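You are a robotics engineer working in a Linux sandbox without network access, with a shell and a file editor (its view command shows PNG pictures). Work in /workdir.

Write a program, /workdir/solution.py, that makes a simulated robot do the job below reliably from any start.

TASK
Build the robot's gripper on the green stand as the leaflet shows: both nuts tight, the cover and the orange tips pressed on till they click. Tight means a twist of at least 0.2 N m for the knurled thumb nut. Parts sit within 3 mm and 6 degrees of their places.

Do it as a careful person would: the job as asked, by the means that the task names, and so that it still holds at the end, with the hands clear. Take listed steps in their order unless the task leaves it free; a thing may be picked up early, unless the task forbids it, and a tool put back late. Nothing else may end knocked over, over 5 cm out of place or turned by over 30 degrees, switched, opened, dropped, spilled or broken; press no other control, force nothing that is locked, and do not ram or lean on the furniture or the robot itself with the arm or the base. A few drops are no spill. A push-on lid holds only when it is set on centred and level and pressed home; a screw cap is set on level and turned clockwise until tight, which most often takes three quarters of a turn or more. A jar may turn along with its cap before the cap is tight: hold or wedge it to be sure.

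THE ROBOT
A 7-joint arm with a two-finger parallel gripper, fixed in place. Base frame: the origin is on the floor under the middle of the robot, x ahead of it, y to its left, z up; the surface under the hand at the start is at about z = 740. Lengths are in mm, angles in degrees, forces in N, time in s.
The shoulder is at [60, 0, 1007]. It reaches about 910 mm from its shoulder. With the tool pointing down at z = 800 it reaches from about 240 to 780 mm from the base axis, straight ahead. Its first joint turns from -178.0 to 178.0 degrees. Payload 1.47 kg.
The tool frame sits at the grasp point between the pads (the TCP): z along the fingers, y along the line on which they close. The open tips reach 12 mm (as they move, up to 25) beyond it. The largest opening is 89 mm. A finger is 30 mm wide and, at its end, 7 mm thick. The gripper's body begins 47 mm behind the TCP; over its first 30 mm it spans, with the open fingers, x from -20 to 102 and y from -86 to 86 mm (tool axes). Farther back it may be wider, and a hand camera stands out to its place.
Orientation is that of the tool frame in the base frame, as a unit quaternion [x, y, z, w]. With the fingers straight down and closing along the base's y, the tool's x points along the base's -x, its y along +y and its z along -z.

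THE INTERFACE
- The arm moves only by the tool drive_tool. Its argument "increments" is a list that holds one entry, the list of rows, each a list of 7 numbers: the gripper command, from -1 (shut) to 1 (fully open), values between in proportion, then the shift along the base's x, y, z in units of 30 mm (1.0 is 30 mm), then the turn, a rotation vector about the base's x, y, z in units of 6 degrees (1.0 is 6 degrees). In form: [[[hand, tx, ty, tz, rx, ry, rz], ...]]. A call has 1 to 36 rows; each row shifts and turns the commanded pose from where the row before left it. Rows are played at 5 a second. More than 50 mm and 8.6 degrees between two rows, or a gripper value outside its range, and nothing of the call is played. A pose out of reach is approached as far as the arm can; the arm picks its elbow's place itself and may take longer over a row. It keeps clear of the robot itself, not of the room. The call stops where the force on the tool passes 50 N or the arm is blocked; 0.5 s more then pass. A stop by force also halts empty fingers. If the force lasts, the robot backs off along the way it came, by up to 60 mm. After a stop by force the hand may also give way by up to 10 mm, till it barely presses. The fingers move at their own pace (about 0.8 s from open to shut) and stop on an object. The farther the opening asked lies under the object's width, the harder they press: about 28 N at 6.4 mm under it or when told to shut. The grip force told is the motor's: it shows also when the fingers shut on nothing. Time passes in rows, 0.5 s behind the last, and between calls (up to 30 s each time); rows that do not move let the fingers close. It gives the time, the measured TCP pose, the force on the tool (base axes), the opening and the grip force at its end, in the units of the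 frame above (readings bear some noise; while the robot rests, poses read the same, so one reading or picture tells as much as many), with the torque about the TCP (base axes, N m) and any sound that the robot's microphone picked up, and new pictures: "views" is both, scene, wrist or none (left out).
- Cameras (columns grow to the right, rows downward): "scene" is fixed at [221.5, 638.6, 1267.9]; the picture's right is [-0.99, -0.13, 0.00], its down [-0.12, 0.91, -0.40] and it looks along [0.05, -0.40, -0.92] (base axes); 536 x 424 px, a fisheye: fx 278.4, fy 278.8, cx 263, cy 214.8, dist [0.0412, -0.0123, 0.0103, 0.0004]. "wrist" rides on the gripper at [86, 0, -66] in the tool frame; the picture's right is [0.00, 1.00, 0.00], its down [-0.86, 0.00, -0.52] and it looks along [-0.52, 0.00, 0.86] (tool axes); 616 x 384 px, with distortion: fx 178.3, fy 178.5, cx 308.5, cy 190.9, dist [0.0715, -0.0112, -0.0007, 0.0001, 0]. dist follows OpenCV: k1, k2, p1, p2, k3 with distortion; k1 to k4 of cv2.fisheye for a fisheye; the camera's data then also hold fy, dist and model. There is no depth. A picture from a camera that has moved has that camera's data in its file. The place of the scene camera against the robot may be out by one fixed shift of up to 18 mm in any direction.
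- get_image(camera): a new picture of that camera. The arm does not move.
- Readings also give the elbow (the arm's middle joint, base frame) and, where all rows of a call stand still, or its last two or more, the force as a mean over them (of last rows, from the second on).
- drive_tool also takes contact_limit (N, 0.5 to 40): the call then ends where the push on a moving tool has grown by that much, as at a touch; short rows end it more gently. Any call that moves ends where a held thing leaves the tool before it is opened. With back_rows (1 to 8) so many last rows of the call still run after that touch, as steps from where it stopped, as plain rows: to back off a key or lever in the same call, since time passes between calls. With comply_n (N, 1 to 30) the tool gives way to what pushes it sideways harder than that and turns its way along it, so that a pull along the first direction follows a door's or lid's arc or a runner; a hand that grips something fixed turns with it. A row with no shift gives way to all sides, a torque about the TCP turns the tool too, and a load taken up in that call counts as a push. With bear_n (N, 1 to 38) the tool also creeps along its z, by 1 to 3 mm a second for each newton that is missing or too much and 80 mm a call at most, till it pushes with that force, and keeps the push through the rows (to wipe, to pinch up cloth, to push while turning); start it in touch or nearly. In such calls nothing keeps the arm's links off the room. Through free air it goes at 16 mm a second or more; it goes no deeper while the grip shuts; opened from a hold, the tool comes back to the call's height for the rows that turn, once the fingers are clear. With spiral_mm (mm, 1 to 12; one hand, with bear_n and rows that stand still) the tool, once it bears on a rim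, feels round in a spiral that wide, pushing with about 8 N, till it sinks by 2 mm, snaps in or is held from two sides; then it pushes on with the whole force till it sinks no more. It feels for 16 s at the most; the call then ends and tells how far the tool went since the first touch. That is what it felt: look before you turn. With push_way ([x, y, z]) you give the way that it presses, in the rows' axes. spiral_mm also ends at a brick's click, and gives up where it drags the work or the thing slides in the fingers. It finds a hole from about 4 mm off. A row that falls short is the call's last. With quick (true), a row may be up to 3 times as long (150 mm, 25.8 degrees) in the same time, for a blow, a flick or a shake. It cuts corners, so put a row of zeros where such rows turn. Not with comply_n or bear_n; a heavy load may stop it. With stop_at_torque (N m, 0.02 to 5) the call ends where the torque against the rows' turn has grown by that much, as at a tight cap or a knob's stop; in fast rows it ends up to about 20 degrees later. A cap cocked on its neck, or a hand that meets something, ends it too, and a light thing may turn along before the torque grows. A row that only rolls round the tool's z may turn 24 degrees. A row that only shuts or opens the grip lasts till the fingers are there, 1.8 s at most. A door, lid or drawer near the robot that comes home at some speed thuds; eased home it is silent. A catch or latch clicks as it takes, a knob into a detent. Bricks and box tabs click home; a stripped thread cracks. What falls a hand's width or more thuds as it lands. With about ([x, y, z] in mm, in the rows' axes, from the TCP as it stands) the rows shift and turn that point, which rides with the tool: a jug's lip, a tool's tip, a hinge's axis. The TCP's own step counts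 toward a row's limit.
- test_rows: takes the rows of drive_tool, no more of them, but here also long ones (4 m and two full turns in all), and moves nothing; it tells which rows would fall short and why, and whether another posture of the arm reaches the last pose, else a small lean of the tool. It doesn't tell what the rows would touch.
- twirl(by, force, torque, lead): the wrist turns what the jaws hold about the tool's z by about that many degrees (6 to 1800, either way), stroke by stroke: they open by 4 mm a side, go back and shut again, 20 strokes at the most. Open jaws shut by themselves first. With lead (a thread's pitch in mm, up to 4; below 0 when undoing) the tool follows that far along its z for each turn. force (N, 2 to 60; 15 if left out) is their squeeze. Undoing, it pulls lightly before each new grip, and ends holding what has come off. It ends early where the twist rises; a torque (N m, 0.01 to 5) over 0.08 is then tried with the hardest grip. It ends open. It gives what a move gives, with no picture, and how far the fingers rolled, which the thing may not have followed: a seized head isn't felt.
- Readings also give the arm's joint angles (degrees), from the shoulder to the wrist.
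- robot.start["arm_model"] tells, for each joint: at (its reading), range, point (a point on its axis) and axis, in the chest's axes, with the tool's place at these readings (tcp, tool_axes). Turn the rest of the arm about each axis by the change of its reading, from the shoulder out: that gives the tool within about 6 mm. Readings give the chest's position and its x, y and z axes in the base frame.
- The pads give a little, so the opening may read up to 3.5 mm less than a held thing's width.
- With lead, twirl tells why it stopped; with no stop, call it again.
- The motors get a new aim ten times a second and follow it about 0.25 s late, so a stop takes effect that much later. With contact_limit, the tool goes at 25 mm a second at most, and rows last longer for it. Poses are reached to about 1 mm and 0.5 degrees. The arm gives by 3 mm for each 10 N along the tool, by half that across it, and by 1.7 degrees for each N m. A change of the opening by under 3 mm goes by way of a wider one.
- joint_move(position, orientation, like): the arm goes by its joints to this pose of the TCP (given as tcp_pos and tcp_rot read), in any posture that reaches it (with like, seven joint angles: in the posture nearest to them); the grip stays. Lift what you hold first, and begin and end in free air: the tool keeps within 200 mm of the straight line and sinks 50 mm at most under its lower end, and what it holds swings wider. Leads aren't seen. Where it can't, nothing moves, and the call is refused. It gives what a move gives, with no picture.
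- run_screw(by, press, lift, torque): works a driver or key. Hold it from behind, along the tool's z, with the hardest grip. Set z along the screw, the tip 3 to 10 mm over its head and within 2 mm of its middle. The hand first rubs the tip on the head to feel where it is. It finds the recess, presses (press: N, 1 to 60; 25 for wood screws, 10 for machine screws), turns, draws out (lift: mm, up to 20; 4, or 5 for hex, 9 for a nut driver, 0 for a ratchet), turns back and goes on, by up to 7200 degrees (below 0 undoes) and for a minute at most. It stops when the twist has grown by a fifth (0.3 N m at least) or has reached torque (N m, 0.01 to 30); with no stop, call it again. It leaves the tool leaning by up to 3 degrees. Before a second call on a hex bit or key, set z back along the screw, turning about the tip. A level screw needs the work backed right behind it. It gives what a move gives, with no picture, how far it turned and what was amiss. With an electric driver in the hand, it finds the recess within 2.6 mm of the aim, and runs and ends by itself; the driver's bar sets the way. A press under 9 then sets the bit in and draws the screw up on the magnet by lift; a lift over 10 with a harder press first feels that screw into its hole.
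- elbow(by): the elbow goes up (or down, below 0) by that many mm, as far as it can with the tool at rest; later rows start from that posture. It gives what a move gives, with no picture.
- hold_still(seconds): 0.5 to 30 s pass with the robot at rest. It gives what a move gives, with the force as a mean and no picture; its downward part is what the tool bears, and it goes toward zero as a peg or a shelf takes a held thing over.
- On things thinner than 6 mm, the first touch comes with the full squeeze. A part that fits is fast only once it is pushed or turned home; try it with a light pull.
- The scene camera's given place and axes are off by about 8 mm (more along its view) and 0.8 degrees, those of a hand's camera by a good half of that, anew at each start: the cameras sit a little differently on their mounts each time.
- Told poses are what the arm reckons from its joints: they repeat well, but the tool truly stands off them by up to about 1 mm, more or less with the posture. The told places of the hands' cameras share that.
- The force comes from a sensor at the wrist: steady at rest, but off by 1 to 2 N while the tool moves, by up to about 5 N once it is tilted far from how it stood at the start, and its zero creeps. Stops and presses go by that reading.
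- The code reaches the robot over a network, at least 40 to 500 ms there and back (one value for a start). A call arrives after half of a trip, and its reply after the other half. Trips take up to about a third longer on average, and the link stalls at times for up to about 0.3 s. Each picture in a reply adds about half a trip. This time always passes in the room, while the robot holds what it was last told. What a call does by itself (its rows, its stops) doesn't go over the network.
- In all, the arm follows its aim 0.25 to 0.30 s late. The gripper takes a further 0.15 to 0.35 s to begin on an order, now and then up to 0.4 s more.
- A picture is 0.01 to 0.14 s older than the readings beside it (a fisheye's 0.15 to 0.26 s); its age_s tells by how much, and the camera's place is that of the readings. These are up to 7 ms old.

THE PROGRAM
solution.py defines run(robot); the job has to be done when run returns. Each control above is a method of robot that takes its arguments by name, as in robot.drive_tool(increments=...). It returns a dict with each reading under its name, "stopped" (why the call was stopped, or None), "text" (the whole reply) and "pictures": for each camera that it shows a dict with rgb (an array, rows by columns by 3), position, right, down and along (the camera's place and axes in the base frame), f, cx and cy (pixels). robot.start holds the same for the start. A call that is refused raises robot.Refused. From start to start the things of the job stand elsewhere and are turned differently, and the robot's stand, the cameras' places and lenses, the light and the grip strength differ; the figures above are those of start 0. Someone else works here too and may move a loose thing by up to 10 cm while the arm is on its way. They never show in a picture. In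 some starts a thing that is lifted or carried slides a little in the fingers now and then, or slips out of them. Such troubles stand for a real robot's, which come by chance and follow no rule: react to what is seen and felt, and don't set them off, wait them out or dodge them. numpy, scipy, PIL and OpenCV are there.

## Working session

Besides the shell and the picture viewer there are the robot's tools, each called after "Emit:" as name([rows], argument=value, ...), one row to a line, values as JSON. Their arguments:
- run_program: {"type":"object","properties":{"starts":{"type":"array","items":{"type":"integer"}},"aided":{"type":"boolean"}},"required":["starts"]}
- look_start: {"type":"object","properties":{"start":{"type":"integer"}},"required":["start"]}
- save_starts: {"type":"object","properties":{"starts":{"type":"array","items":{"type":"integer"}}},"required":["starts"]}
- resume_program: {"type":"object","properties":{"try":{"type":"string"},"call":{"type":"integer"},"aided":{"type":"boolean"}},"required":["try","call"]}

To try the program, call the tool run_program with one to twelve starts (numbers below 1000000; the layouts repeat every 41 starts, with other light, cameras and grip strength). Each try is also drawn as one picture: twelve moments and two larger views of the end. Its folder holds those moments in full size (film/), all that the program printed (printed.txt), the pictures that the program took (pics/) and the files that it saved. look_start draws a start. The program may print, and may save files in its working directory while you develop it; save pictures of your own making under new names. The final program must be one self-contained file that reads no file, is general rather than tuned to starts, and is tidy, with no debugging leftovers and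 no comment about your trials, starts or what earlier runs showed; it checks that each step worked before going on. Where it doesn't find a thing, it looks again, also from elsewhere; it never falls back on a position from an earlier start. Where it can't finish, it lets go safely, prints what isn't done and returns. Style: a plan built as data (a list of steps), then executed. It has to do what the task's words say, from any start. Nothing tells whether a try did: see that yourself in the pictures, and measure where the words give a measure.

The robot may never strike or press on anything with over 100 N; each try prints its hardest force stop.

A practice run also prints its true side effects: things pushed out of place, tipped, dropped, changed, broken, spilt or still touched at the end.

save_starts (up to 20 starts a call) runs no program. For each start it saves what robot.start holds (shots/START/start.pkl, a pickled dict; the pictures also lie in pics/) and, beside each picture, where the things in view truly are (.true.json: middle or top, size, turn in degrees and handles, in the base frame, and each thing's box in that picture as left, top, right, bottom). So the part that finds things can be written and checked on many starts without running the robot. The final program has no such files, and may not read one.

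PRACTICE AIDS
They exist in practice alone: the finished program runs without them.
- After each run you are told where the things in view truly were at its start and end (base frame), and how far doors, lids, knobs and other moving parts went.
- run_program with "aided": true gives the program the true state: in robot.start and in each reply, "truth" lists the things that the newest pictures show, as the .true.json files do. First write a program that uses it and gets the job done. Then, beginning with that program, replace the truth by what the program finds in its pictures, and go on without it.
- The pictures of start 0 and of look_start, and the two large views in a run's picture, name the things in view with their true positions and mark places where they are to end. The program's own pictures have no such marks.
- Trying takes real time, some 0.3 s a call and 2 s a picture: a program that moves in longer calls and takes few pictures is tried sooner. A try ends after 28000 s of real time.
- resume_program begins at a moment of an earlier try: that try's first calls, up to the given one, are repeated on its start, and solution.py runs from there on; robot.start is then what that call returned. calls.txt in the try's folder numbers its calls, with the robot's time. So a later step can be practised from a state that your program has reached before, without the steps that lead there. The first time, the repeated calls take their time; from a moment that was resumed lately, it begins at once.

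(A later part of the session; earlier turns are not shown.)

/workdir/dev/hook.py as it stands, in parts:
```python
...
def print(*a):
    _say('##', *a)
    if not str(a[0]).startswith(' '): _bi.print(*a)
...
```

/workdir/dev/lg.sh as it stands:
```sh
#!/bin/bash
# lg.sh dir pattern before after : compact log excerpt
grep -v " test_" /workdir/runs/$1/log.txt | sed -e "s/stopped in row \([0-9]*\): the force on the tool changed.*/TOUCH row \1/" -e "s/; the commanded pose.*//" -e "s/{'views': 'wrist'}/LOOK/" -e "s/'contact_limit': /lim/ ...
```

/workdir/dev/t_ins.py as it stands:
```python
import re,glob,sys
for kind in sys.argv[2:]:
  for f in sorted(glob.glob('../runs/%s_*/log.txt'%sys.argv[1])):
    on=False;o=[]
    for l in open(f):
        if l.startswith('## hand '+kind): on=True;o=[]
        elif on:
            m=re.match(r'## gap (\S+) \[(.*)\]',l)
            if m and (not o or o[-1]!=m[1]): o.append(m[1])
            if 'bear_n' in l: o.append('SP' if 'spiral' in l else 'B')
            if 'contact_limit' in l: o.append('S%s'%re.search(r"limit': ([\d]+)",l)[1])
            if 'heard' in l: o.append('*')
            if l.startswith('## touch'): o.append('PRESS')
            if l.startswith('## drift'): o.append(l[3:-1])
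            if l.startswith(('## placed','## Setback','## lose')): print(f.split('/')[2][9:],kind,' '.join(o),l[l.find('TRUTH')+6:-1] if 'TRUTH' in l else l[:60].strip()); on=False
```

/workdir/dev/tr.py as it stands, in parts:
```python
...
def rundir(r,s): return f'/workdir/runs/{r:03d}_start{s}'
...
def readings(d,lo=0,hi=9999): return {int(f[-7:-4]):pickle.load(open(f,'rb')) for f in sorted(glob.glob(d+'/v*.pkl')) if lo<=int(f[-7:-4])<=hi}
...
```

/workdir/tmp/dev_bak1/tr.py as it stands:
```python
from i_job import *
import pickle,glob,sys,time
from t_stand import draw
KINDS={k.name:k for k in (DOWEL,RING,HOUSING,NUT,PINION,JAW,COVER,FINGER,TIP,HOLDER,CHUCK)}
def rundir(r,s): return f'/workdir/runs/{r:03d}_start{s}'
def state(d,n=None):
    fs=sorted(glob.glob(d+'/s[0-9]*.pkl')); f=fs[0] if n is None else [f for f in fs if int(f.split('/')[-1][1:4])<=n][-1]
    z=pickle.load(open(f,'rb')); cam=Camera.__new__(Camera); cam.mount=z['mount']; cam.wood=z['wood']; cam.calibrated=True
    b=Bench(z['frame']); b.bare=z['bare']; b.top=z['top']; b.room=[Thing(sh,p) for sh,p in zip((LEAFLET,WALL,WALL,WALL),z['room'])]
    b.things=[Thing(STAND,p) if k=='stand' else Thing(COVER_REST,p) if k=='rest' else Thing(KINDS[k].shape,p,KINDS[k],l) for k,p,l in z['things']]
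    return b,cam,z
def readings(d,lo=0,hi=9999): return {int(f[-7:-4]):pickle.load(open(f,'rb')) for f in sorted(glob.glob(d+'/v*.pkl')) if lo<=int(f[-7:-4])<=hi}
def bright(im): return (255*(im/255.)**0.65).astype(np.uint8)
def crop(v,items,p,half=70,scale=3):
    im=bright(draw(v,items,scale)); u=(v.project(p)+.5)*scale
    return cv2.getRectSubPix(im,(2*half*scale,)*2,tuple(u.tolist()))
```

```bash
cd /workdir/dev; for r in 018_start101 019_start119 020_start120 020_start121 020_start128; do echo == $r; W=230 ./lg.sh $r "pop" 9 5 1; done
```

```text
== 018_start101
309 920.5 3  [154.6, 73.5, 54.5] y33.8 t0.1 F [-0.1, 0.3, -0.9] w 30.0 j7 20.4 
311 926.9 25  [35.0, 0.0, 158.7] y-179.9 t0.4 F [-0.3, 0.2, -1.1] w 30.0 j7 -98.5 
312 928.2 2 LOOK [34.9, -0.1, 158.3] y-179.9 t0.3 F [-0.3, 0.2, -0.7] w 30.0 j7 -98.5 
## hand finger TRUTH d[-1.1, -0.3, -0.5] yaw0.0 tilt1 tool x [-1.0, -0.0, 0.0]
## gap 31.9 [0.3, 0.3]
314 932.3 14 {lim4.0} [36.4, 0.9, 141.9] y180.0 t0.4 F [-0.3, 0.3, 0.0] w 30.0 j7 -99.3 TOUCH row 9
## gap 15.6 [0.7, 0.8]
315 934.2 5 {'bear_n': 8} [35.3, 0.2, 136.9] y-179.9 t0.4 F [-0.5, -0.2, -0.9] w 30.0 j7 -99.3 
## gap 10.6 [-0.4, 0.1]
316 952.3 5 {'bear_n': 8, 'spiral_mm': 4} [37.0, 1.3, 126.5] y-179.1 t0.5 F [-5.5, 5.3, 8.7] w 30.0 j7 -101.1 the tool went since the first touch: [0.6, -1.1, 0.1] | heard: pop
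## gap 0.2 [1.2, 1.2]
317 953.4 1  [38.7, 1.4, 126.6] y-179.5 t0.2 F [-2.0, 2.4, 2.3] w 30.0 j7 -100.6 
319 958.0 7  [40.1, 2.0, 178.5] y-179.5 t0.2 F [0.0, 0.1, -0.3] w 40.0 j7 -99.2 
320 959.3 2 LOOK [40.1, 2.1, 178.6] y-179.5 t0.2 F [0.1, 0.0, -0.5] w 40.0 j7 -99.2 
## relocate finger 0.57 [1.0, -3.0, 0.0] TRUTH d[-0.7, 0.7, -0.5] yaw-2.2 tilt0
== 019_start119
395 1025.4 3 {lim12} [137.2, -65.7, 54.8] y26.5 t0.1 F [0.3, 0.1, -0.9] w 29.9 j6,-4,69 
397 1029.6 15  [-36.3, 0.4, 158.3] y0.1 t0.1 F [0.2, 0.1, -1.2] w 29.9 j7,-4,110 
398 1030.8 2 LOOK [-36.0, 0.4, 158.6] y0.1 t0.1 F [0.1, -0.1, -0.8] w 29.9 j7,-4,110 
## hand finger TRUTH d[-0.1, -0.2, 0.3] yaw-0.1 tilt0 tool x [1.0, 0.0, 0.0]
## gap 32.2 [-0.1, 0.4]
399 1033.7 15 {lim4.0} [-36.2, 0.5, 142.0] y0.1 t0.1 F [-0.6, -0.1, -0.1] w 29.9 j6,-4,110 TOUCH row 10
## gap 15.6 [-0.3, 0.4]
400 1037.0 12 {'bear_n': 8} [-35.3, 0.5, 132.1] y0.1 t0.1 F [-0.1, 0.0, -0.9] w 29.9 j6,-4,110 
## gap 5.7 [0.6, 0.5]
401 1054.8 12 {'bear_n': 8, 'spiral_mm': 4} [-33.6, -1.8, 126.4] y-0.5 t0.9 F [3.8, 2.8, 6.7] w 29.9 j6,-4,111 the tool went since the first touch: [-0.3, -3.0, 0.1] | heard: pop
## gap 0.0 [2.1, -1.1]
402 1055.8 1  [-33.6, -2.0, 126.6] y-0.6 t0.9 F [3.4, 3.3, 4.0] w 29.9 j6,-4,111 
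403 1057.6 1  [-33.4, -1.7, 126.5] y-0.6 t0.9 F [0.1, -0.1, -0.1] w 40.3 j6,-4,111 
404 1059.8 7  [-34.6, -6.6, 173.5] y-0.5 t0.4 F [0.0, 0.3, -0.5] w 40.3 j6,-4,111 
405 1061.1 2 LOOK [-34.4, -6.6, 173.1] y-0.6 t0.4 F [0.0, 0.2, -0.3] w 40.3 j6,-4,111 
== 020_start120
341 877.8 3 {lim12} [270.4, -126.8, 54.4] y-4.7 t0.1 F [0.6, 0.6, -0.6] w 30.0 j-10,6,66 
343 882.0 17  [-36.8, -0.3, 158.2] y-0.3 t0.1 F [0.3, 0.7, -0.6] w 30.0 j0,0,99 
344 883.2 2 LOOK [-36.6, -0.2, 157.7] y-0.3 t0.1 F [0.6, 0.5, -0.3] w 30.0 j0,0,99 
## hand finger TRUTH d[1.1, 0.2, 0.1] yaw0.3 tilt0 tool x [1.0, -0.0, 0.0]
## gap 32.4 [-0.2, 0.7]
348 888.8 15 {lim4.0} [-35.4, 0.5, 140.5] y-0.3 t0.2 F [0.8, 0.2, -0.6] w 30.0 j0,0,99 TOUCH row 9
## gap 14.2 [0.7, 0.3]
349 891.9 12 {'bear_n': 8} [-36.6, 0.3, 133.9] y-0.3 t0.1 F [0.7, 0.3, -0.7] w 30.0 j0,0,99 
## gap 7.6 [-0.5, 0.2]
350 909.6 12 {'bear_n': 8, 'spiral_mm': 4} [-31.3, -2.2, 126.8] y0.2 t1.7 F [7.6, 8.4, 3.9] w 30.0 j0,0,98 the tool went since the first touch: [1.8, -6.0, 0.7] | heard: pop
## gap 0.5 [4.5, -0.9]
351 910.5 1  [-31.3, -2.4, 126.9] y0.0 t1.7 F [7.6, 7.7, 3.7] w 30.0 j0,0,98 
352 912.3 1  [-31.3, -2.2, 126.7] y0.0 t1.7 F [0.5, 0.4, 0.3] w 40.1 j0,0,99 
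353 914.4 7  [-31.8, -9.2, 174.3] y-0.0 t0.3 F [0.5, 0.2, 0.2] w 40.1 j0,0,98 
354 915.5 2 LOOK [-31.8, -9.2, 173.8] y-0.0 t0.2 F [0.6, 0.3, 0.3] w 40.1 j0,0,98 
== 020_start121
346 856.0 3 {lim12} [233.5, 3.2, 55.1] y164.0 t0.1 F [-0.3, 0.5, -0.2] w 30.0 j-14,5,-93 
348 860.0 16  [-37.2, 0.4, 159.1] y-179.7 t0.3 F [0.0, 0.4, -0.1] w 30.0 j2,0,-70 
349 861.0 2 LOOK [-36.8, 0.1, 158.6] y-179.7 t0.3 F [0.1, 0.4, -0.1] w 30.0 j2,0,-70 
## hand finger TRUTH d[0.0, -0.1, -3.3] yaw-0.3 tilt1 tool x [-1.0, -0.0, 0.0]
## gap 31.5 [-0.1, 0.7]
352 866.1 14 {lim4.0} [-35.9, 0.6, 130.4] y-179.7 t0.3 F [-0.3, 0.6, 0.7] w 30.0 j3,0,-70 TOUCH row 14
## gap 3.6 [-0.1, 0.6]
353 869.1 12 {'bear_n': 8} [-36.2, 0.8, 130.3] y-179.9 t0.2 F [-3.0, -0.3, 6.8] w 30.0 j3,0,-70 
## gap 3.5 [-0.2, 0.8]
354 885.9 12 {'bear_n': 8, 'spiral_mm': 4} [-31.7, -0.9, 130.2] y-179.6 t0.7 F [1.1, 0.5, 10.1] w 30.0 j3,0,-71 the tool went since the first touch: [-1.8, -4.5, 0.0] | heard: pop
## gap 3.4 [4.1, -0.4]
355 886.7 1  [-31.7, -1.1, 130.3] y-179.7 t0.7 F [3.5, -0.4, 4.5] w 30.0 j3,0,-70 
356 888.8 1  [-31.6, -1.0, 130.2] y-179.9 t0.6 F [0.0, 0.6, 0.5] w 39.9 j3,0,-70 
357 890.8 7  [-31.8, -3.4, 178.6] y-179.4 t0.3 F [0.1, 0.6, 0.5] w 39.9 j3,0,-71 
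## touch finger [-30.0, -0.0, 167.8] y90.0 t0.0 1
== 020_start128
329 865.4 3 {lim12} [167.0, -83.5, 54.6] y100.3 t0.1 F [-0.2, 0.0, -0.3] w 30.0 j10,-3,-22 
331 870.0 18  [-37.1, -1.1, 158.1] y0.4 t0.1 F [-0.1, 0.0, -0.1] w 30.0 j18,-4,104 
332 871.2 2 LOOK [-37.1, -1.0, 158.0] y0.4 t0.1 F [-0.3, 0.0, -0.1] w 30.0 j18,-4,104 
## hand finger TRUTH d[0.5, -0.0, -3.6] yaw-0.3 tilt1 tool x [1.0, 0.0, -0.0]
## gap 31.8 [-0.3, 0.1]
334 875.8 14 {lim4.0} [-36.7, 0.2, 128.9] y0.4 t0.1 F [-0.3, 0.0, 0.9] w 30.0 j18,-5,105 TOUCH row 14
## gap 3.0 [-0.3, 0.3]
335 878.9 12 {'bear_n': 8} [-36.7, 0.3, 128.8] y0.4 t0.1 F [-2.2, -0.7, 6.2] w 30.0 j18,-5,105 
## gap 2.9 [-0.3, 0.4]
336 895.8 12 {'bear_n': 8, 'spiral_mm': 4} [-33.9, -0.7, 128.8] y1.0 t0.7 F [1.4, 2.0, 8.3] w 30.0 j18,-5,104 the tool went since the first touch: [1.1, -2.7, 0.0] | heard: pop
## gap 2.9 [2.6, -0.2]
337 896.7 1  [-33.8, -0.9, 128.9] y0.9 t0.8 F [2.0, 2.8, 5.4] w 30.0 j18,-5,104 
338 898.5 1  [-33.9, -0.8, 128.9] y0.9 t0.8 F [-0.2, 0.1, 0.9] w 40.0 j18,-5,104 
339 900.6 7  [-34.2, -4.0, 178.5] y1.0 t0.3 F [-0.3, 0.1, 0.5] w 40.0 j18,-3,103 
## touch finger [-30.0, -0.0, 167.8] y90.0 t0.0 1
```

```bash
cd /workdir/dev; OMP_NUM_THREADS=1 python t_ins.py 020 finger | cut -c1-150;  OMP_NUM_THREADS=1 python t_ins.py 019 finger | cut -c1-150; cat b_shapes.py | sed -n 95,196p
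```

```text
114 finger 31.5 S4 -0.1 d[-1.2, 0.3, -0.5] yaw0.1 tilt0
114 finger 31.7 S4 0.3 d[-1.1, -0.9, -0.5] yaw0.1 tilt0
120 finger 32.4 S4 14.2 B 7.6 SP * 0.5 ## lose finger [-36.0, 0.0, 113.0]
121 finger 31.5 S4 3.6 B 3.5 SP * 3.4 PRESS S10 d[3.2, -1.0, -0.5] yaw-0.1 tilt0
121 finger 32.4 S4 15.9 B 0.0 d[2.2, -0.1, -0.5] yaw-0.1 tilt0
123 finger 32.3 S4 15.8 B 15.6 SP 0.1 d[2.5, 0.5, -0.5] yaw-0.0 tilt0
123 finger 32.4 S4 -0.0 d[-0.9, -0.2, -0.5] yaw-0.0 tilt0
125 finger 31.2 S4 -0.1 d[-0.6, 0.3, -0.5] yaw0.0 tilt0
125 finger 32.0 S4 0.1 d[0.4, 0.3, -0.5] yaw0.0 tilt0
126 finger 31.9 S4 -0.3 d[-1.3, -1.3, -0.5] yaw0.1 tilt0
126 finger 32.1 S4 1.3 d[0.3, -1.2, -0.5] yaw0.1 tilt0
127 finger 32.0 S4 0.2 d[-2.0, -0.5, -0.5] yaw1.1 tilt0
127 finger 31.8 S4 15.4 B -0.1 d[-2.6, 0.4, -0.5] yaw0.1 tilt0
128 finger 31.8 S4 3.0 B 2.9 SP * 2.9 PRESS S10 d[2.8, 0.4, -0.5] yaw1.0 tilt0
128 finger 32.5 S4 15.4 B -0.1 d[-1.4, 0.4, -0.5] yaw0.0 tilt0
129 finger 32.5 S4 0.1 d[0.4, 0.7, -0.5] yaw-0.0 tilt0
129 finger 32.3 S4 -0.0 d[1.9, 0.6, -0.5] yaw-0.0 tilt0
130 finger 32.1 S4 14.6 B -0.3 d[-1.7, 0.8, -0.5] yaw0.1 tilt0
130 finger  ## Setback: the finger has slid in the fingers.
130 finger 14.1 S3 ## lose finger [12.0, -175.0, 30.0]
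130 finger 31.6 S4 0.0 d[1.3, 0.8, -0.5] yaw0.1 tilt0
131 finger 32.7 S4 0.0 d[-0.1, 0.8, -0.5] yaw-0.0 tilt0
131 finger 31.6 S4 0.0 d[0.9, 0.8, -0.5] yaw-0.0 tilt0
103 finger 31.8 S4 -0.3 d[-0.2, -0.2, -0.5] yaw-0.0 tilt0
103 finger 31.9 S4 14.8 B -0.4 d[0.7, 0.5, -0.5] yaw-0.0 tilt0
106 finger 31.9 S4 0.1 d[-0.0, 1.1, -0.5] yaw-0.0 tilt0
106 finger 32.1 S4 -0.3 d[-0.0, 1.0, -0.5] yaw-0.0 tilt0
109 finger 31.9 S4 0.1 d[0.1, 0.6, -0.5] yaw0.0 tilt0
109 finger 32.0 S4 -0.0 d[-0.5, -0.1, -0.5] yaw0.0 tilt0
111 finger 31.5 S4 -0.0 d[0.2, 0.5, -0.5] yaw0.0 tilt0
111 finger 32.3 S4 0.1 d[-0.3, -0.1, -0.5] yaw0.0 tilt0
112 finger 32.5 S4 -0.2 d[0.7, 0.1, -0.5] yaw-0.0 tilt0
112 finger 32.3 S4 0.1 d[0.7, 1.1, -0.5] yaw-0.0 tilt0
113 finger 31.7 S4 15.7 B 0.1 d[-2.1, 1.1, -0.5] yaw0.1 tilt0
113 finger 31.2 S4 1.5 B 1.4 d[-2.0, 1.2, -0.5] yaw0.1 tilt0
115 finger 31.7 S4 15.6 B -0.1 d[0.4, 1.3, -0.5] yaw0.0 tilt0
115 finger 31.9 S4 0.0 d[-0.9, -0.1, -0.5] yaw0.0 tilt0
116 finger 32.3 S4 14.7 B -0.2 d[0.5, 1.0, -0.5] yaw0.0 tilt0
116 finger 32.0 S4 0.1 d[-0.5, 0.0, -0.5] yaw0.0 tilt0
117 finger 32.0 S4 15.6 B 15.5 SP 0.5 d[-1.7, 0.3, -0.5] yaw0.0 tilt0
117 finger 31.6 S4 -0.3 d[-0.2, 0.3, -0.5] yaw0.0 tilt0
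118 finger 32.6 S4 0.3 d[-0.1, -0.4, -0.5] yaw-0.0 tilt0
118 finger 31.8 S4 15.4 B -0.1 d[0.7, 1.7, -0.5] yaw-0.0 tilt0
119 finger 32.2 S4 15.6 B 5.7 SP * 0.0 d[2.6, -1.3, -0.5] yaw-0.9 tilt0
119 finger 31.8 S4 17.3 B 17.1 SP 17.1 ## Setback: the finger did not go in.
119 finger 13.9 S3 ## lose finger [272.0, -156.0, 30.0]
119 finger 31.9 S4 15.5 B 15.3 SP 0.1 d[-0.1, -1.2, -0.5] yaw0.1 tilt0
            crossing = -out / np.where(rate == 0, 1e-9, rate)
            hidden |= np.where(rate < 0, crossing, 0).max(1).clip(0) < np.where(rate >= 0, crossing, 1).min(1)
        return hidden

    def shown(self, eye):
        """Indices of the edge samples that an eye in the shape's frame sees."""
        sight = (eye - self.points)[:, :2]
        index = np.flatnonzero(np.abs((sight * self.walls[:, :2]).sum(1)) <= 0.066 * norm(sight))
        return index[~self.hides(self.points[index], eye)]


def stand_shape():
    shape = Shape(4).block(oblong(249, 99), 0, 15).block(oblong(204.4, 60.3), 15, 29.8).circle(14.2, 29.8)
    for side in (-1, 1):
        shape.circle(6.3, 29.8, 36 * side).barrel(3.8, 29.8, 47, 85 * side)
    return shape.finish()


def dowel_shape():
    return Shape(2).barrel(5.85, 1.5, 32.5).circle(4.8, 0).circle(4.8, 34).solid(disc(4.6, corners=8), 0, 34).finish()


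def ring_shape():
    return Shape().barrel(14, 0, 28).circle(14, 0.6).circle(14, 27).circle(9, 0).circle(9, 28).finish()


def housing_shape():
    body, pocket = oblong(114, 56), oblong(104, 44)
    shape = Shape(3.5).loop(body, 0).loop(body, 40).uprights(body, 0, 40).solid(body, 0, 26)
    shape.loop(pocket, 40).loop(pocket, 26).barrel(4, 26, 46).circle(3.5, 46.5)
    for side in (-1, 1):
        shape.solid(span(-57, 57, 22 * side, 28 * side), 0, 40).solid(span(52 * side, 57 * side, -28, 28), 0, 40)
        shape.block(span(57 * side, 100 * side, -16, 16), 0, 10).circle(4.7, 10, 85 * side)
    return shape.finish()


def nut_shape():
    return Shape().cylinder(12.75, 16, 36).barrel(7.8, 0, 16).circle(7.8, 0).circle(4, 0).finish()


def pinion_shape():
    return Shape(2).cylinder(10.5, 0, 13).circle(3.5, 0).circle(3.5, 13).finish()


def jaw_shape():
    foot = np.array([[50, -21.3], [50, -10.3], [12, -10.3], [12, 21.3], [-12, 21.3], [-12, -21.3]])
    post, cap = oblong(16, 20), oblong(13, 17)
    shape = Shape().loop(foot, 0).loop(foot, 13).uprights(foot, 0, 13)
    shape.solid(span(-12, 50, -21.3, -10.3), 0, 13).solid(oblong(24, 42.6), 0, 13)
    return shape.block(post, 13, 42).loop(cap, 43.5).solid(post, 42, 43.5, cap).finish()


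def cover_shape():
    shape = Shape(3.5).block(oblong(114, 56), 0, 8)
    for z in (0, 8):
        shape.loop(oblong(25.2, 21.2, -36), z).loop(oblong(25.2, 21.2, 36), z).circle(4.5, z)
    return shape.finish()


def finger_shape():
    foot, neck, tenon, cap = oblong(26, 30), span(-3, 13, -15, 15), oblong(8, 20, 6), oblong(5.6, 17.6, 6)
    shape = Shape().loop(foot, 0).loop(oblong(17.5, 21.5), 0).uprights(foot, 0, 26).solid(foot, 0, 26)
    shape.line((-13, -15, 26), (-13, 15, 26)).uprights(foot, 26, 47, neck).loop(neck, 47).solid(foot, 26, 47, neck)
    return shape.block(tenon, 47, 60.8).loop(cap, 62).solid(tenon, 60.8, 62, cap).finish()


def tip_shape():
    return Shape().block(oblong(18, 30), 0, 22).loop(oblong(9, 21), 0).finish()


def holder_shape():
    return Shape(3.5).block(oblong(90, 40), 0, 17).circle(6.3, 17, -24).circle(6.3, 17, 24).finish()


def chuck_shape():
    shape = Shape(4).circle(13, 98).circle(16, 98).circle(19.5, 88).barrel(20, 58, 88).circle(31, 58)
    return shape.solid(disc(32), 0, 58).solid(disc(17), 58, 98).finish()


def leaflet_shape():
    shape = Shape(8).solid(span(-210, 210, 0, 195), 0, 265, span(-210, 210, 150, 160))
    corners = [(-210, 150, 265), (-210, 0, 0), (210, 0, 0), (210, 150, 265)]
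    for a, b in zip(corners, corners[1:]):
        shape.line(a, b)
    return shape.finish()


def plain_shape(outline, height, top=None):
    return Shape().solid(outline, 0, height, top).finish()


def skin(solids, step):
    """Points about a step apart on the faces of convex solids."""
    points = []
    for corners in solids:
        for a, b, c in corners[ConvexHull(corners).simplices]:
            count = int(max(norm(a - b), norm(b - c), norm(c - a)) / step) + 1
            u, v = np.tril_indices(count + 1)
            points.append(a + np.outer(u / count, b - a) + np.outer(v / count, c - b))
    points = np.vstack(points)
    thinned = points[np.unique(np.round(points / (0.7 * step)), axis=0, return_index=True)[1]]
    return np.vstack([thinned, *solids])
```

```bash
cd /workdir/runs; ls 020_start121 | grep -v "pkl" ; ls 020_start121/film | head -20; head -c 1500 020_start121/printed.txt; cd ../dev; cat > t_cov.py <<'E'
from tr import *
for r,s in ((19,119),(18,101),(19,118)):
    d=rundir(r,s)
    for n,rd in readings(d).items():
        for t in rd.get('truth') or []:
            if 'gripper cover' in t['name'] and t['centre'][2]>805 and t['centre'][2]<820: print(r,s,n,{k:v for k,v in t.items() if k not in('box',)})
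E
OMP_NUM_THREADS=1 python t_cov.py | cut -c1-260 | awk 'NR%3==0' | head -40
```

```text
calls.txt
film
film.png
log.txt
pics
printed.txt
solution.py
00_0s.png
01_30s.png
02_55s.png
03_106s.png
04_132s.png
05_168s.png
06_210s.png
07_319s.png
08_535s.png
09_742s.png
10_937s.png
11_1097s.png
Setback: the thumb nut slipped out of the fingers.
The gripper is built.
19 119 386 {'name': 'blue gripper cover', 'centre': [368.0, 536.0, 814.0], 'size': [114.0, 56.0, 8.0], 'yaw': 134.0, 'tilt': 0, 'foot_top_z': [810.0, 818.0]}
19 119 405 {'name': 'blue gripper cover', 'centre': [368.0, 536.0, 814.0], 'size': [114.0, 56.0, 8.0], 'yaw': 134.0, 'tilt': 0, 'foot_top_z': [810.0, 818.0]}
19 119 415 {'name': 'blue gripper cover', 'centre': [368.0, 536.0, 814.0], 'size': [114.0, 56.0, 8.0], 'yaw': 134.0, 'tilt': 0, 'foot_top_z': [810.0, 818.0]}
19 119 433 {'name': 'blue gripper cover', 'centre': [368.0, 536.0, 814.0], 'size': [114.0, 56.0, 8.0], 'yaw': 134.0, 'tilt': 0, 'foot_top_z': [810.0, 818.0]}
19 119 457 {'name': 'blue gripper cover', 'centre': [368.0, 536.0, 814.0], 'size': [114.0, 56.0, 8.0], 'yaw': 134.0, 'tilt': 0, 'foot_top_z': [810.0, 818.0]}
19 119 468 {'name': 'blue gripper cover', 'centre': [368.0, 536.0, 814.0], 'size': [114.0, 56.0, 8.0], 'yaw': 134.0, 'tilt': 0, 'foot_top_z': [810.0, 818.0]}
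19 119 480 {'name': 'blue gripper cover', 'centre': [368.0, 536.0, 814.0], 'size': [114.0, 56.0, 8.0], 'yaw': 134.0, 'tilt': 0, 'foot_top_z': [810.0, 818.0]}
19 119 499 {'name': 'blue gripper cover', 'centre': [368.0, 536.0, 814.0], 'size': [114.0, 56.0, 8.0], 'yaw': 134.0, 'tilt': 0, 'foot_top_z': [810.0, 818.0]}
19 119 515 {'name': 'blue gripper cover', 'centre': [368.0, 536.0, 814.0], 'size': [114.0, 56.0, 8.0], 'yaw': 134.0, 'tilt': 0, 'foot_top_z': [810.0, 818.0]}
19 119 540 {'name': 'blue gripper cover', 'centre': [368.0, 536.0, 814.0], 'size': [114.0, 56.0, 8.0], 'yaw': 134.0, 'tilt': 0, 'foot_top_z': [810.0, 818.0]}
19 119 565 {'name': 'blue gripper cover', 'centre': [368.0, 536.0, 814.0], 'size': [114.0, 56.0, 8.0], 'yaw': 134.0, 'tilt': 0, 'foot_top_z': [810.0, 818.0]}
18 101 254 {'name': 'blue gripper cover', 'centre': [489.0, -32.0, 814.0], 'size': [114.0, 56.0, 8.0], 'yaw': -90.0, 'tilt': 0, 'foot_top_z': [810.0, 818.0]}
18 101 273 {'name': 'blue gripper cover', 'centre': [489.0, -32.0, 814.0], 'size': [114.0, 56.0, 8.0], 'yaw': -90.0, 'tilt': 0, 'foot_top_z': [810.0, 818.0]}
18 101 290 {'name': 'blue gripper cover', 'centre': [489.0, -32.0, 814.0], 'size': [114.0, 56.0, 8.0], 'yaw': -90.0, 'tilt': 0, 'foot_top_z': [810.0, 818.0]}
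18 101 299 {'name': 'blue gripper cover', 'centre': [489.0, -32.0, 814.0], 'size': [114.0, 56.0, 8.0], 'yaw': -90.0, 'tilt': 0, 'foot_top_z': [810.0, 818.0]}
18 101 312 {'name': 'blue gripper cover', 'centre': [489.0, -32.0, 814.0], 'size': [114.0, 56.0, 8.0], 'yaw': -90.0, 'tilt': 0, 'foot_top_z': [810.0, 818.0]}
18 101 326 {'name': 'blue gripper cover', 'centre': [489.0, -31.0, 815.0], 'size': [114.0, 56.0, 8.0], 'yaw': -90.0, 'tilt': 0, 'foot_top_z': [811.0, 819.0]}
18 101 339 {'name': 'blue gripper cover', 'centre': [489.0, -31.0, 815.0], 'size': [114.0, 56.0, 8.0], 'yaw': -90.0, 'tilt': 0, 'foot_top_z': [811.0, 819.0]}
18 101 348 {'name': 'blue gripper cover', 'centre': [489.0, -31.0, 815.0], 'size': [114.0, 56.0, 8.0], 'yaw': -90.0, 'tilt': 0, 'foot_top_z': [811.0, 819.0]}
18 101 370 {'name': 'blue gripper cover', 'centre': [489.0, -31.0, 815.0], 'size': [114.0, 56.0, 8.0], 'yaw': -90.0, 'tilt': 0, 'foot_top_z': [811.0, 819.0]}
18 101 388 {'name': 'blue gripper cover', 'centre': [489.0, -31.0, 815.0], 'size': [114.0, 56.0, 8.0], 'yaw': -90.0, 'tilt': 0, 'foot_top_z': [811.0, 819.0]}
19 118 323 {'name': 'blue gripper cover', 'centre': [297.0, 466.0, 814.0], 'size': [114.0, 56.0, 8.0], 'yaw': 135.0, 'tilt': 0, 'foot_top_z': [810.0, 818.0]}
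19 118 340 {'name': 'blue gripper cover', 'centre': [297.0, 466.0, 814.0], 'size': [114.0, 56.0, 8.0], 'yaw': 135.0, 'tilt': 0, 'foot_top_z': [810.0, 818.0]}
19 118 350 {'name': 'blue gripper cover', 'centre': [297.0, 466.0, 814.0], 'size': [114.0, 56.0, 8.0], 'yaw': 135.0, 'tilt': 0, 'foot_top_z': [810.0, 818.0]}
19 118 368 {'name': 'blue gripper cover', 'centre': [297.0, 466.0, 814.0], 'size': [114.0, 56.0, 8.0], 'yaw': 135.0, 'tilt': 0, 'foot_top_z': [810.0, 818.0]}
19 118 383 {'name': 'blue gripper cover', 'centre': [297.0, 466.0, 814.0], 'size': [114.0, 56.0, 8.0], 'yaw': 135.0, 'tilt': 0, 'foot_top_z': [810.0, 818.0]}
19 118 406 {'name': 'blue gripper cover', 'centre': [297.0, 466.0, 814.0], 'size': [114.0, 56.0, 8.0], 'yaw': 135.0, 'tilt': 0, 'foot_top_z': [810.0, 818.0]}
19 118 433 {'name': 'blue gripper cover', 'centre': [297.0, 466.0, 814.0], 'size': [114.0, 56.0, 8.0], 'yaw': 135.0, 'tilt': 0, 'foot_top_z': [810.0, 818.0]}
```

```bash
cd /workdir/dev; grep -h "heard" ../runs/0{18,19,20}_*/log.txt | sed -e 's/.*heard: //' | sort | uniq -c | sort -rn | head; for r in 020_start130; do echo == $r; W=230 ./lg.sh $r "hand orange" 0 22 2; done
```

```text
     61 snap
     23 snap | stopped in row 19: the force on the tool changed by as much as was asked; the commanded pose now lies on the row's line, as far along as the tool got
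      5 pop
      3 snap | stopped in row 5: it sank and bears again, or is held from two sides; the commanded pose is now the measured one
      3 snap | stopped in row 17: the force on the tool changed by as much as was asked; the commanded pose now lies on the row's line, as far along as the tool got
      1 snap | stopped in row 25: the force on the tool changed by as much as was asked; the commanded pose now lies on the row's line, as far along as the tool got
      1 snap | stopped in row 24: the force on the tool changed by as much as was asked; the commanded pose now lies on the row's line, as far along as the tool got
      1 snap | stopped in row 18: the force on the tool changed by as much as was asked; the commanded pose now lies on the row's line, as far along as the tool got
      1 snap | stopped in row 12: it sank and bears again, or is held from two sides; the commanded pose is now the measured one
== 020_start130
## hand orange tip TRUTH d[1.6, -0.8, -2.7] yaw0.3 tilt0 tool x [-1.0, 0.0, 0.0]
## gap 28.5 [0.1, -0.3]
475 1072.4 13 {lim4.0} [-29.9, 0.1, 186.7] y179.8 t0.2 F [0.7, -0.4, 0.9] w 30.0 j26,-10,-68 TOUCH row 7
## gap 17.0 [-0.2, 0.0]
476 1075.4 12 {'bear_n': 15} [-30.3, 1.4, 186.5] y179.8 t0.4 F [-0.5, -3.0, 14.6] w 30.0 j26,-10,-68 
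## gap 16.8 [-0.6, 1.6]
477 1082.6 12 {'bear_n': 15, 'spiral_mm': 4} [-34.7, -1.0, 173.1] y179.6 t2.1 F [0.7, -0.2, 1.5] w 30.0 j26,-13,-65 the tool went since the first touch: [-4.9, 1.7, -13.4] | heard: snap | stopped in row 12: it sank and bears again
## gap 3.4 [-4.0, 0.2]
478 1083.4 1  [-34.7, -0.9, 173.1] y179.6 t2.0 F [0.2, -0.4, 0.9] w 30.0 j26,-13,-65 
479 1084.6 1  [-34.7, -0.9, 173.0] y179.6 t2.0 F [0.4, -0.1, 0.5] w 40.1 j26,-13,-65 
480 1085.8 3  [-34.4, -0.7, 190.7] y179.6 t2.1 F [0.6, -0.4, 0.3] w 40.1 j26,-12,-66 
## touch orange tip [-30.0, 0.0, 175.7] y90.0 t0.0 1
482 1090.6 16  [-29.6, 0.1, 197.4] y90.0 t0.4 F [0.3, -0.2, -0.1] w 0.0 j15,-6,18 
483 1094.6 17 {lim20} [-29.6, 1.8, 175.8] y90.1 t0.3 F [-1.1, -4.8, 15.5] w 0.0 j15,-6,18 
484 1096.0 4  [-30.3, 0.2, 190.0] y90.1 t0.3 F [0.3, -0.6, 0.2] w 0.0 j15,-6,18 
486 1097.7 5  [-29.4, 0.6, 221.0] y90.1 t0.2 F [0.4, -0.1, 0.1] w 49.6 j15,-5,17 
487 1098.7 2 LOOK [-29.4, 0.6, 220.8] y90.1 t0.2 F [0.3, -0.2, 0.1] w 49.6 j15,-5,17 
## relocate orange tip 0.65 [-1.6, 1.5, 0.0] TRUTH d[0.1, 0.9, -0.4] yaw-0.3 tilt0
## placed orange tip TRUTH d[-2.0, 0.8, -0.4] yaw0.1 tilt0
489 1101.1 5  [-0.1, -45.9, 196.7] y90.1 t0.3 F [0.6, -0.4, 0.6] w 9.1 j15,-3,15 
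490 1102.1 2 LOOK [-0.2, -45.8, 196.9] y90.1 t0.2 F [0.6, -0.1, 0.4] w 9.1 j15,-3,15 
## drift orange tip left -1.1 TRUE -1.8 score 0.59
## drift finger right -1.1 TRUE -2.1 score 0.56
--
## hand orange tip TRUTH d[-0.1, -0.2, -0.1] yaw0.0 tilt0 tool x [-1.0, -0.0, 0.0]
## gap 28.7 [0.2, -0.4]
505 1127.7 13 {lim4.0} [29.8, 0.4, 182.4] y-180.0 t0.3 F [0.2, -0.1, 0.2] w 30.0 j21,-7,-76 TOUCH row 10
## gap 12.5 [-0.6, 0.5]
506 1130.7 12 {'bear_n': 15} [29.3, 0.6, 169.8] y-179.9 t0.5 F [-4.1, -2.9, 15.2] w 30.0 j21,-8,-76 heard: snap
## gap -0.1 [-1.2, 0.9]
507 1131.5 1  [29.5, 0.4, 169.9] y-180.0 t0.6 F [-2.3, -0.5, 7.9] w 30.0 j21,-8,-76 
508 1133.1 1  [29.3, 0.4, 169.9] y-180.0 t0.4 F [0.6, -0.3, 0.2] w 40.1 j21,-8,-76 
509 1134.3 3  [31.0, -0.1, 181.5] y-180.0 t0.4 F [0.3, -0.4, -0.1] w 40.1 j21,-7,-76 
## touch orange tip [30.0, 0.0, 175.7] y90.0 t0.0 1
512 1139.5 15  [29.8, 0.7, 197.5] y90.2 t0.2 F [0.3, -0.2, -0.2] w 0.0 j11,-3,10 
514 1144.3 17 {lim20} [29.4, 0.3, 175.9] y90.3 t0.3 F [-3.6, -4.3, 15.7] w 0.0 j11,-4,10 
515 1145.8 4  [30.0, -0.5, 190.8] y90.3 t0.2 F [0.3, -0.4, 0.1] w 0.0 j11,-3,10 
517 1147.5 5  [30.4, 0.9, 220.8] y90.3 t0.3 F [0.5, -0.4, -0.2] w 49.6 j12,-3,10 
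518 1148.5 2 LOOK [30.4, 0.8, 220.6] y90.3 t0.2 F [0.4, -0.2, 0.0] w 49.6 j12,-3,10 
## relocate orange tip 0.66 [-1.0, 0.4, 0.0] TRUTH d[-1.0, 0.5, -0.4] yaw-0.2 tilt0
## placed orange tip TRUTH d[-1.9, 0.1, -0.4] yaw0.1 tilt0
520 1150.9 5  [-0.0, -45.3, 195.9] y90.0 t0.3 F [0.5, -0.2, 0.4] w 9.1 j13,-3,14 
521 1151.9 2 LOOK [0.0, -45.1, 196.2] y90.0 t0.3 F [0.6, -0.2, 0.1] w 9.1 j13,-3,14 
## drift orange tip left -1.2 TRUE -1.8 score 0.59
## drift orange tip right -0.7 TRUE -1.7 score 0.60
## The gripper is built.
523 1154.2 7  [-0.8, -120.7, 259.9] y104.4 t0.0 F [0.4, 0.0, 0.3] w 9.1 j15,1,-1 
```

```bash
cd /workdir/dev; for r in 017 018 019 020; do OMP_NUM_THREADS=1 python t_ins.py $r dowel centring housing thumb pinion jaw cover orange | grep " SP" | cut -c1-130; done; echo; for r in 019 020; do OMP_NUM_THREADS=1 python t_ins.py $r dowel centring housing thumb pinion jaw cover orange finger| wc -l; done
```

```text
14 dowel 18.3 S4 18.3 B 17.2 SP 10.4 ## Setback: the dowel pin did not go in.
34 dowel 17.9 S4 13.4 B 5.4 SP 0.6 d[-0.2, -0.9, 0.0] yaw0.0 tilt0
34 centring 17.7 S4 12.4 B 12.3 SP 0.2 d[-0.4, -1.0, 0.0] yaw0.0 tilt0
14 jaw 18.1 S4 13.1 B 13.0 SP -0.1 d[0.2, 0.6, 0.3] yaw-0.0 tilt0
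104 centring 28.5 S4 11.9 B 11.9 SP -0.4 d[-0.4, -0.5, 0.0] yaw-0.0 tilt0
105 centring 28.2 S4 13.3 B 2.7 SP -0.7 d[-0.3, 0.4, 0.0] yaw0.0 tilt0
106 centring 27.8 S4 13.6 B 12.6 SP 0.0 d[0.0, 1.0, 0.0] yaw0.0 tilt0
108 centring 28.5 S4 12.7 B 12.3 SP 0.0 d[1.9, -0.0, 0.0] yaw0.0 tilt0
109 centring 28.0 S4 12.4 B 12.4 SP -0.4 d[-0.4, -0.8, 0.0] yaw-0.0 tilt0
110 housing 33.8 S4 19.5 B 19.2 SP 19.4 ## Setback: the housing did not go in.
111 housing 33.8 S4 16.2 B 3.3 SP -0.1 d[-0.3, -0.9, 1.0] yaw0.0 tilt0
106 pinion 34.3 S4 18.3 B 8.9 SP -0.6 d[-1.0, 1.0, 0.5] yaw0.0 tilt0
106 jaw 28.1 S4 13.6 B 5.6 SP -0.3 d[-3.0, 1.0, 0.2] yaw0.0 tilt0
106 orange 27.8 S4 13.9 B 13.4 SP 13.5 ## Setback: the orange tip did not go in.
106 orange 27.6 S4 14.1 B 13.6 SP * 0.2 ## lose orange tip [-30.0, 0.0, 140.0]
106 orange 28.2 S4 12.8 B 11.6 SP * -0.2 d[0.0, 1.1, 0.6] yaw0.0 tilt0
109 orange 28.0 S4 14.3 B 13.8 SP * 1.5 PRESS S20 d[4.2, -0.1, 0.6] yaw0.1 tilt0
103 centring 27.8 S4 12.9 B 12.6 SP 0.1 d[1.3, 0.6, 0.0] yaw0.0 tilt0
106 centring 27.4 S4 13.7 B 13.2 SP -1.2 d[-0.0, 1.0, 0.0] yaw-0.0 tilt0
109 centring 27.9 S4 12.1 B 12.0 SP -0.1 d[-0.6, -0.8, 0.0] yaw0.0 tilt0
111 centring 27.9 S4 12.7 B 12.5 SP -0.1 d[0.3, -0.2, 0.0] yaw-0.0 tilt0
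112 centring 28.1 S4 12.8 B 12.3 SP -0.7 d[0.7, 0.1, 0.0] yaw0.0 tilt0
118 centring 27.8 S4 12.8 B 12.5 SP -0.2 d[0.6, -0.4, 0.0] yaw0.0 tilt0
119 centring 27.8 S4 13.0 B 12.7 SP -0.1 d[-0.2, -0.5, 0.0] yaw-0.0 tilt0
119 housing 34.0 S4 16.6 B 12.2 SP 0.3 d[-0.2, -0.5, 1.0] yaw-0.9 tilt0
109 jaw 27.8 S4 5.5 B 2.5 SP 2.6 PRESS S10 d[0.8, -0.8, 0.3] yaw0.0 tilt0
111 jaw 27.9 S4 5.3 B 2.2 SP 2.7 PRESS S10 d[1.7, -0.2, 0.3] yaw-1.0 tilt0
119 jaw 27.9 S4 13.5 B 13.1 SP 0.0 d[-0.9, -1.2, 0.3] yaw0.1 tilt0
114 centring 27.6 S4 12.5 B 12.3 SP -0.1 d[-0.5, -1.0, 0.0] yaw0.0 tilt0
120 centring 28.3 S4 12.1 B 12.0 SP -0.3 d[0.6, 0.7, 0.0] yaw-0.0 tilt0
121 centring 27.6 S4 12.3 B 12.1 SP -0.2 d[0.2, -1.0, 0.0] yaw0.0 tilt0
123 centring 27.6 S4 13.4 B 12.7 SP -0.1 d[-0.3, -0.2, 0.0] yaw-0.0 tilt0
128 centring 28.7 S4 13.6 B 13.4 SP -1.4 d[0.7, 0.4, 0.0] yaw-0.0 tilt0
130 centring 28.7 S4 12.2 B 12.0 SP -0.4 d[-0.9, 0.8, 0.0] yaw-0.0 tilt0
131 centring 27.8 S4 12.0 B 12.0 SP -0.4 d[0.9, -0.2, 0.0] yaw-0.0 tilt0
114 pinion 34.1 S4 19.9 B 3.9 SP -2.1 d[-0.5, -1.0, 0.5] yaw0.0 tilt0
121 pinion 33.7 S4 19.0 B 7.4 SP -0.6 d[0.2, -1.0, 11.5] yaw0.0 tilt8
121 jaw 28.5 S4 13.0 B 9.0 SP 0.3 d[2.2, -1.0, 0.2] yaw-0.1 tilt0
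130 orange 28.5 S4 17.0 B 16.8 SP * 3.4 PRESS S20 d[-2.0, 0.8, -0.4] yaw0.1 tilt0

143
142
```

```bash
cd /workdir/dev; grep "^##" ../runs/020_start124/log.txt | grep -v "## thing\|## gap" | cut -c1-150 | head -60
```

```text
## grasp dowel pin [-274.7, 32.3, 22.0] y-162 t0 direct True lean 0/0 to t0 w12 h0.0 p0.0 q0.0
## relocate dowel pin 0.45 [-0.4, -0.6, 0.0] TRUTH d[-0.2, 0.5, 0.0] yaw-0.0 tilt0
## relocate dowel pin 0.59 [0.7, -0.1, 0.0] TRUTH d[-0.7, 0.1, 0.0] yaw-0.0 tilt0
## touch dowel pin [-35.8, 0.0, 74.3] y90.0 t0.0 1
## relocate dowel pin 0.44 [1.2, 1.6, 0.0] TRUTH d[0.2, -2.5, 0.0] yaw-0.0 tilt0
## placed dowel pin TRUTH d[-0.1, -0.5, 0.0] yaw-0.0 tilt0
## grasp dowel pin [-320.5, 17.7, 22.0] y-162 t0 direct True lean 0/0 to t0 w12 h0.0 p0.0 q0.0
## relocate dowel pin 0.5 [-0.2, -0.4, 0.0] TRUTH d[-0.5, 0.0, 0.0] yaw-0.0 tilt0
## relocate dowel pin 0.6 [0.7, -0.0, 0.0] TRUTH d[-1.0, -0.4, 0.0] yaw-0.0 tilt0
## lose dowel pin [-207.0, 14.0, 57.0]
## Setback: the dowel pin slipped out of the fingers.
## relocate dowel block 0.81 [0.6, -0.3, 0.0] 
## sight dowel pin 0.48 [-146.0, 147.3, 5.7] y-1 t90 TRUTH d[110.1, -147.8, 27.3] yaw-0.0 tilt0
## grasp dowel pin [-146.0, 147.3, 5.7] y-1 t90 None
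## lose dowel pin [-146.0, 147.0, 6.0]
## Setback: the dowel pin lies where the hand cannot get at it.
## sight dowel pin 0.38 [-214.0, 196.3, 5.7] y102 t90 TRUTH d[-67.2, -179.0, 28.3] yaw0.0 tilt0
## relocate dowel block 0.77 [0.7, -0.4, 0.0] 
## sight dowel pin 0.36 [-173.9, 154.7, 18.6] y-87 t89 TRUTH d[-107.4, -137.5, 15.4] yaw-0.0 tilt0
## relocate dowel block 0.78 [0.5, -0.3, 0.0] 
## sight dowel pin 0.36 [168.5, 147.8, 17.0] y45 t0 TRUTH d[-204.3, -148.3, 16.0] yaw0.0 tilt0
## relocate dowel block 0.78 [0.5, -0.3, 0.0] 
## sight dowel pin 0.33 [571.0, 160.2, 5.7] y-134 t90 TRUTH d[-852.3, -143.0, 28.3] yaw-0.0 tilt0
## grasp dowel pin [571.0, 160.2, 5.7] y-134 t90 direct False lean 24/24 to t90 w12 h12.0 p2.3 q1.2
## relocate dowel pin 0.15 [1.1, 2.1, 0.0] TRUTH d[-851.9, -145.0, 28.3] yaw0.0 tilt0
## lose dowel pin [571.0, 160.0, 6.0]
## Setback: the dowel pin is not where it was.
## sight dowel pin 0.4 [575.4, 165.1, 5.7] y-101 t90 TRUTH d[-856.7, -147.9, 28.3] yaw-0.0 tilt0
## sight dowel pin 0.47 [587.2, 153.2, 5.7] y179 t90 TRUTH d[-868.4, -136.0, 28.3] yaw-0.0 tilt0
## grasp dowel pin [587.2, 153.2, 5.7] y179 t90 None
## lose dowel pin [587.0, 153.0, 6.0]
## Setback: the dowel pin lies where the hand cannot get at it.
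## sight dowel pin 0.38 [575.1, 153.4, 17.0] y45 t0 TRUTH d[-856.3, -136.2, 17.0] yaw0.0 tilt0
## sight dowel pin 0.32 [575.2, 152.3, 17.0] y45 t0 TRUTH d[-856.5, -135.1, 17.0] yaw0.0 tilt0
## relocate dowel block 0.82 [0.2, -0.2, 0.0] 
## sight dowel pin 0.36 [576.8, 163.9, 5.7] y-92 t90 TRUTH d[-612.7, -164.3, 27.3] yaw0.0 tilt0
## relocate dowel block 0.82 [0.2, -0.2, 0.0] 
## sight dowel pin 0.36 [576.8, 163.9, 5.7] y-92 t90 TRUTH d[-858.0, -146.6, 28.3] yaw0.0 tilt0
## grasp dowel pin [576.8, 163.9, 5.7] y-92 t90 None
## lose dowel pin [577.0, 164.0, 6.0]
## Setback: the dowel pin lies where the hand cannot get at it.
## sight dowel pin 0.36 [578.3, 201.9, 5.7] y-90 t90 TRUTH d[-859.5, -184.6, 28.3] yaw-0.0 tilt0
## sight dowel pin 0.42 [580.2, 164.6, 5.7] y-98 t90 TRUTH d[-861.5, -147.4, 28.3] yaw0.0 tilt0
## relocate dowel block 0.81 [0.3, -0.2, 0.0] 
## sight dowel pin 0.42 [580.2, 164.6, 5.7] y-98 t90 TRUTH d[-616.1, -165.1, 27.3] yaw0.0 tilt0
## relocate dowel block 0.81 [0.3, -0.2, 0.0] 
## sight dowel pin 0.44 [-132.9, 148.0, 5.7] y0 t90 TRUTH d[-148.4, -130.8, 28.3] yaw0.0 tilt0
## grasp dowel pin [-132.9, 148.0, 5.7] y0 t90 None
## lose dowel pin [-133.0, 148.0, 6.0]
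## Setback: the dowel pin lies where the hand cannot get at it.
## sight dowel pin 0.32 [-26.9, 154.9, 18.3] y-151 t105 TRUTH d[-254.3, -137.7, 15.7] yaw-0.0 tilt0
## relocate dowel block 0.72 [0.6, -0.4, 0.0] 
## sight dowel pin 0.43 [-302.8, 335.4, 5.7] y179 t90 TRUTH d[21.6, -318.2, 28.3] yaw-0.0 tilt0
## grasp dowel pin [-302.8, 335.4, 5.7] y179 t90 None
## lose dowel pin [-303.0, 335.0, 6.0]
## Setback: the dowel pin lies where the hand cannot get at it.
## sight dowel pin 0.43 [-212.4, 202.7, 5.7] y-82 t90 TRUTH d[-68.8, -185.5, 28.3] yaw0.0 tilt0
## grasp dowel pin [-212.4, 202.7, 5.7] y-82 t90 None
## lose dowel pin [-212.0, 203.0, 6.0]
## Setback: the dowel pin lies where the hand cannot get at it.
```

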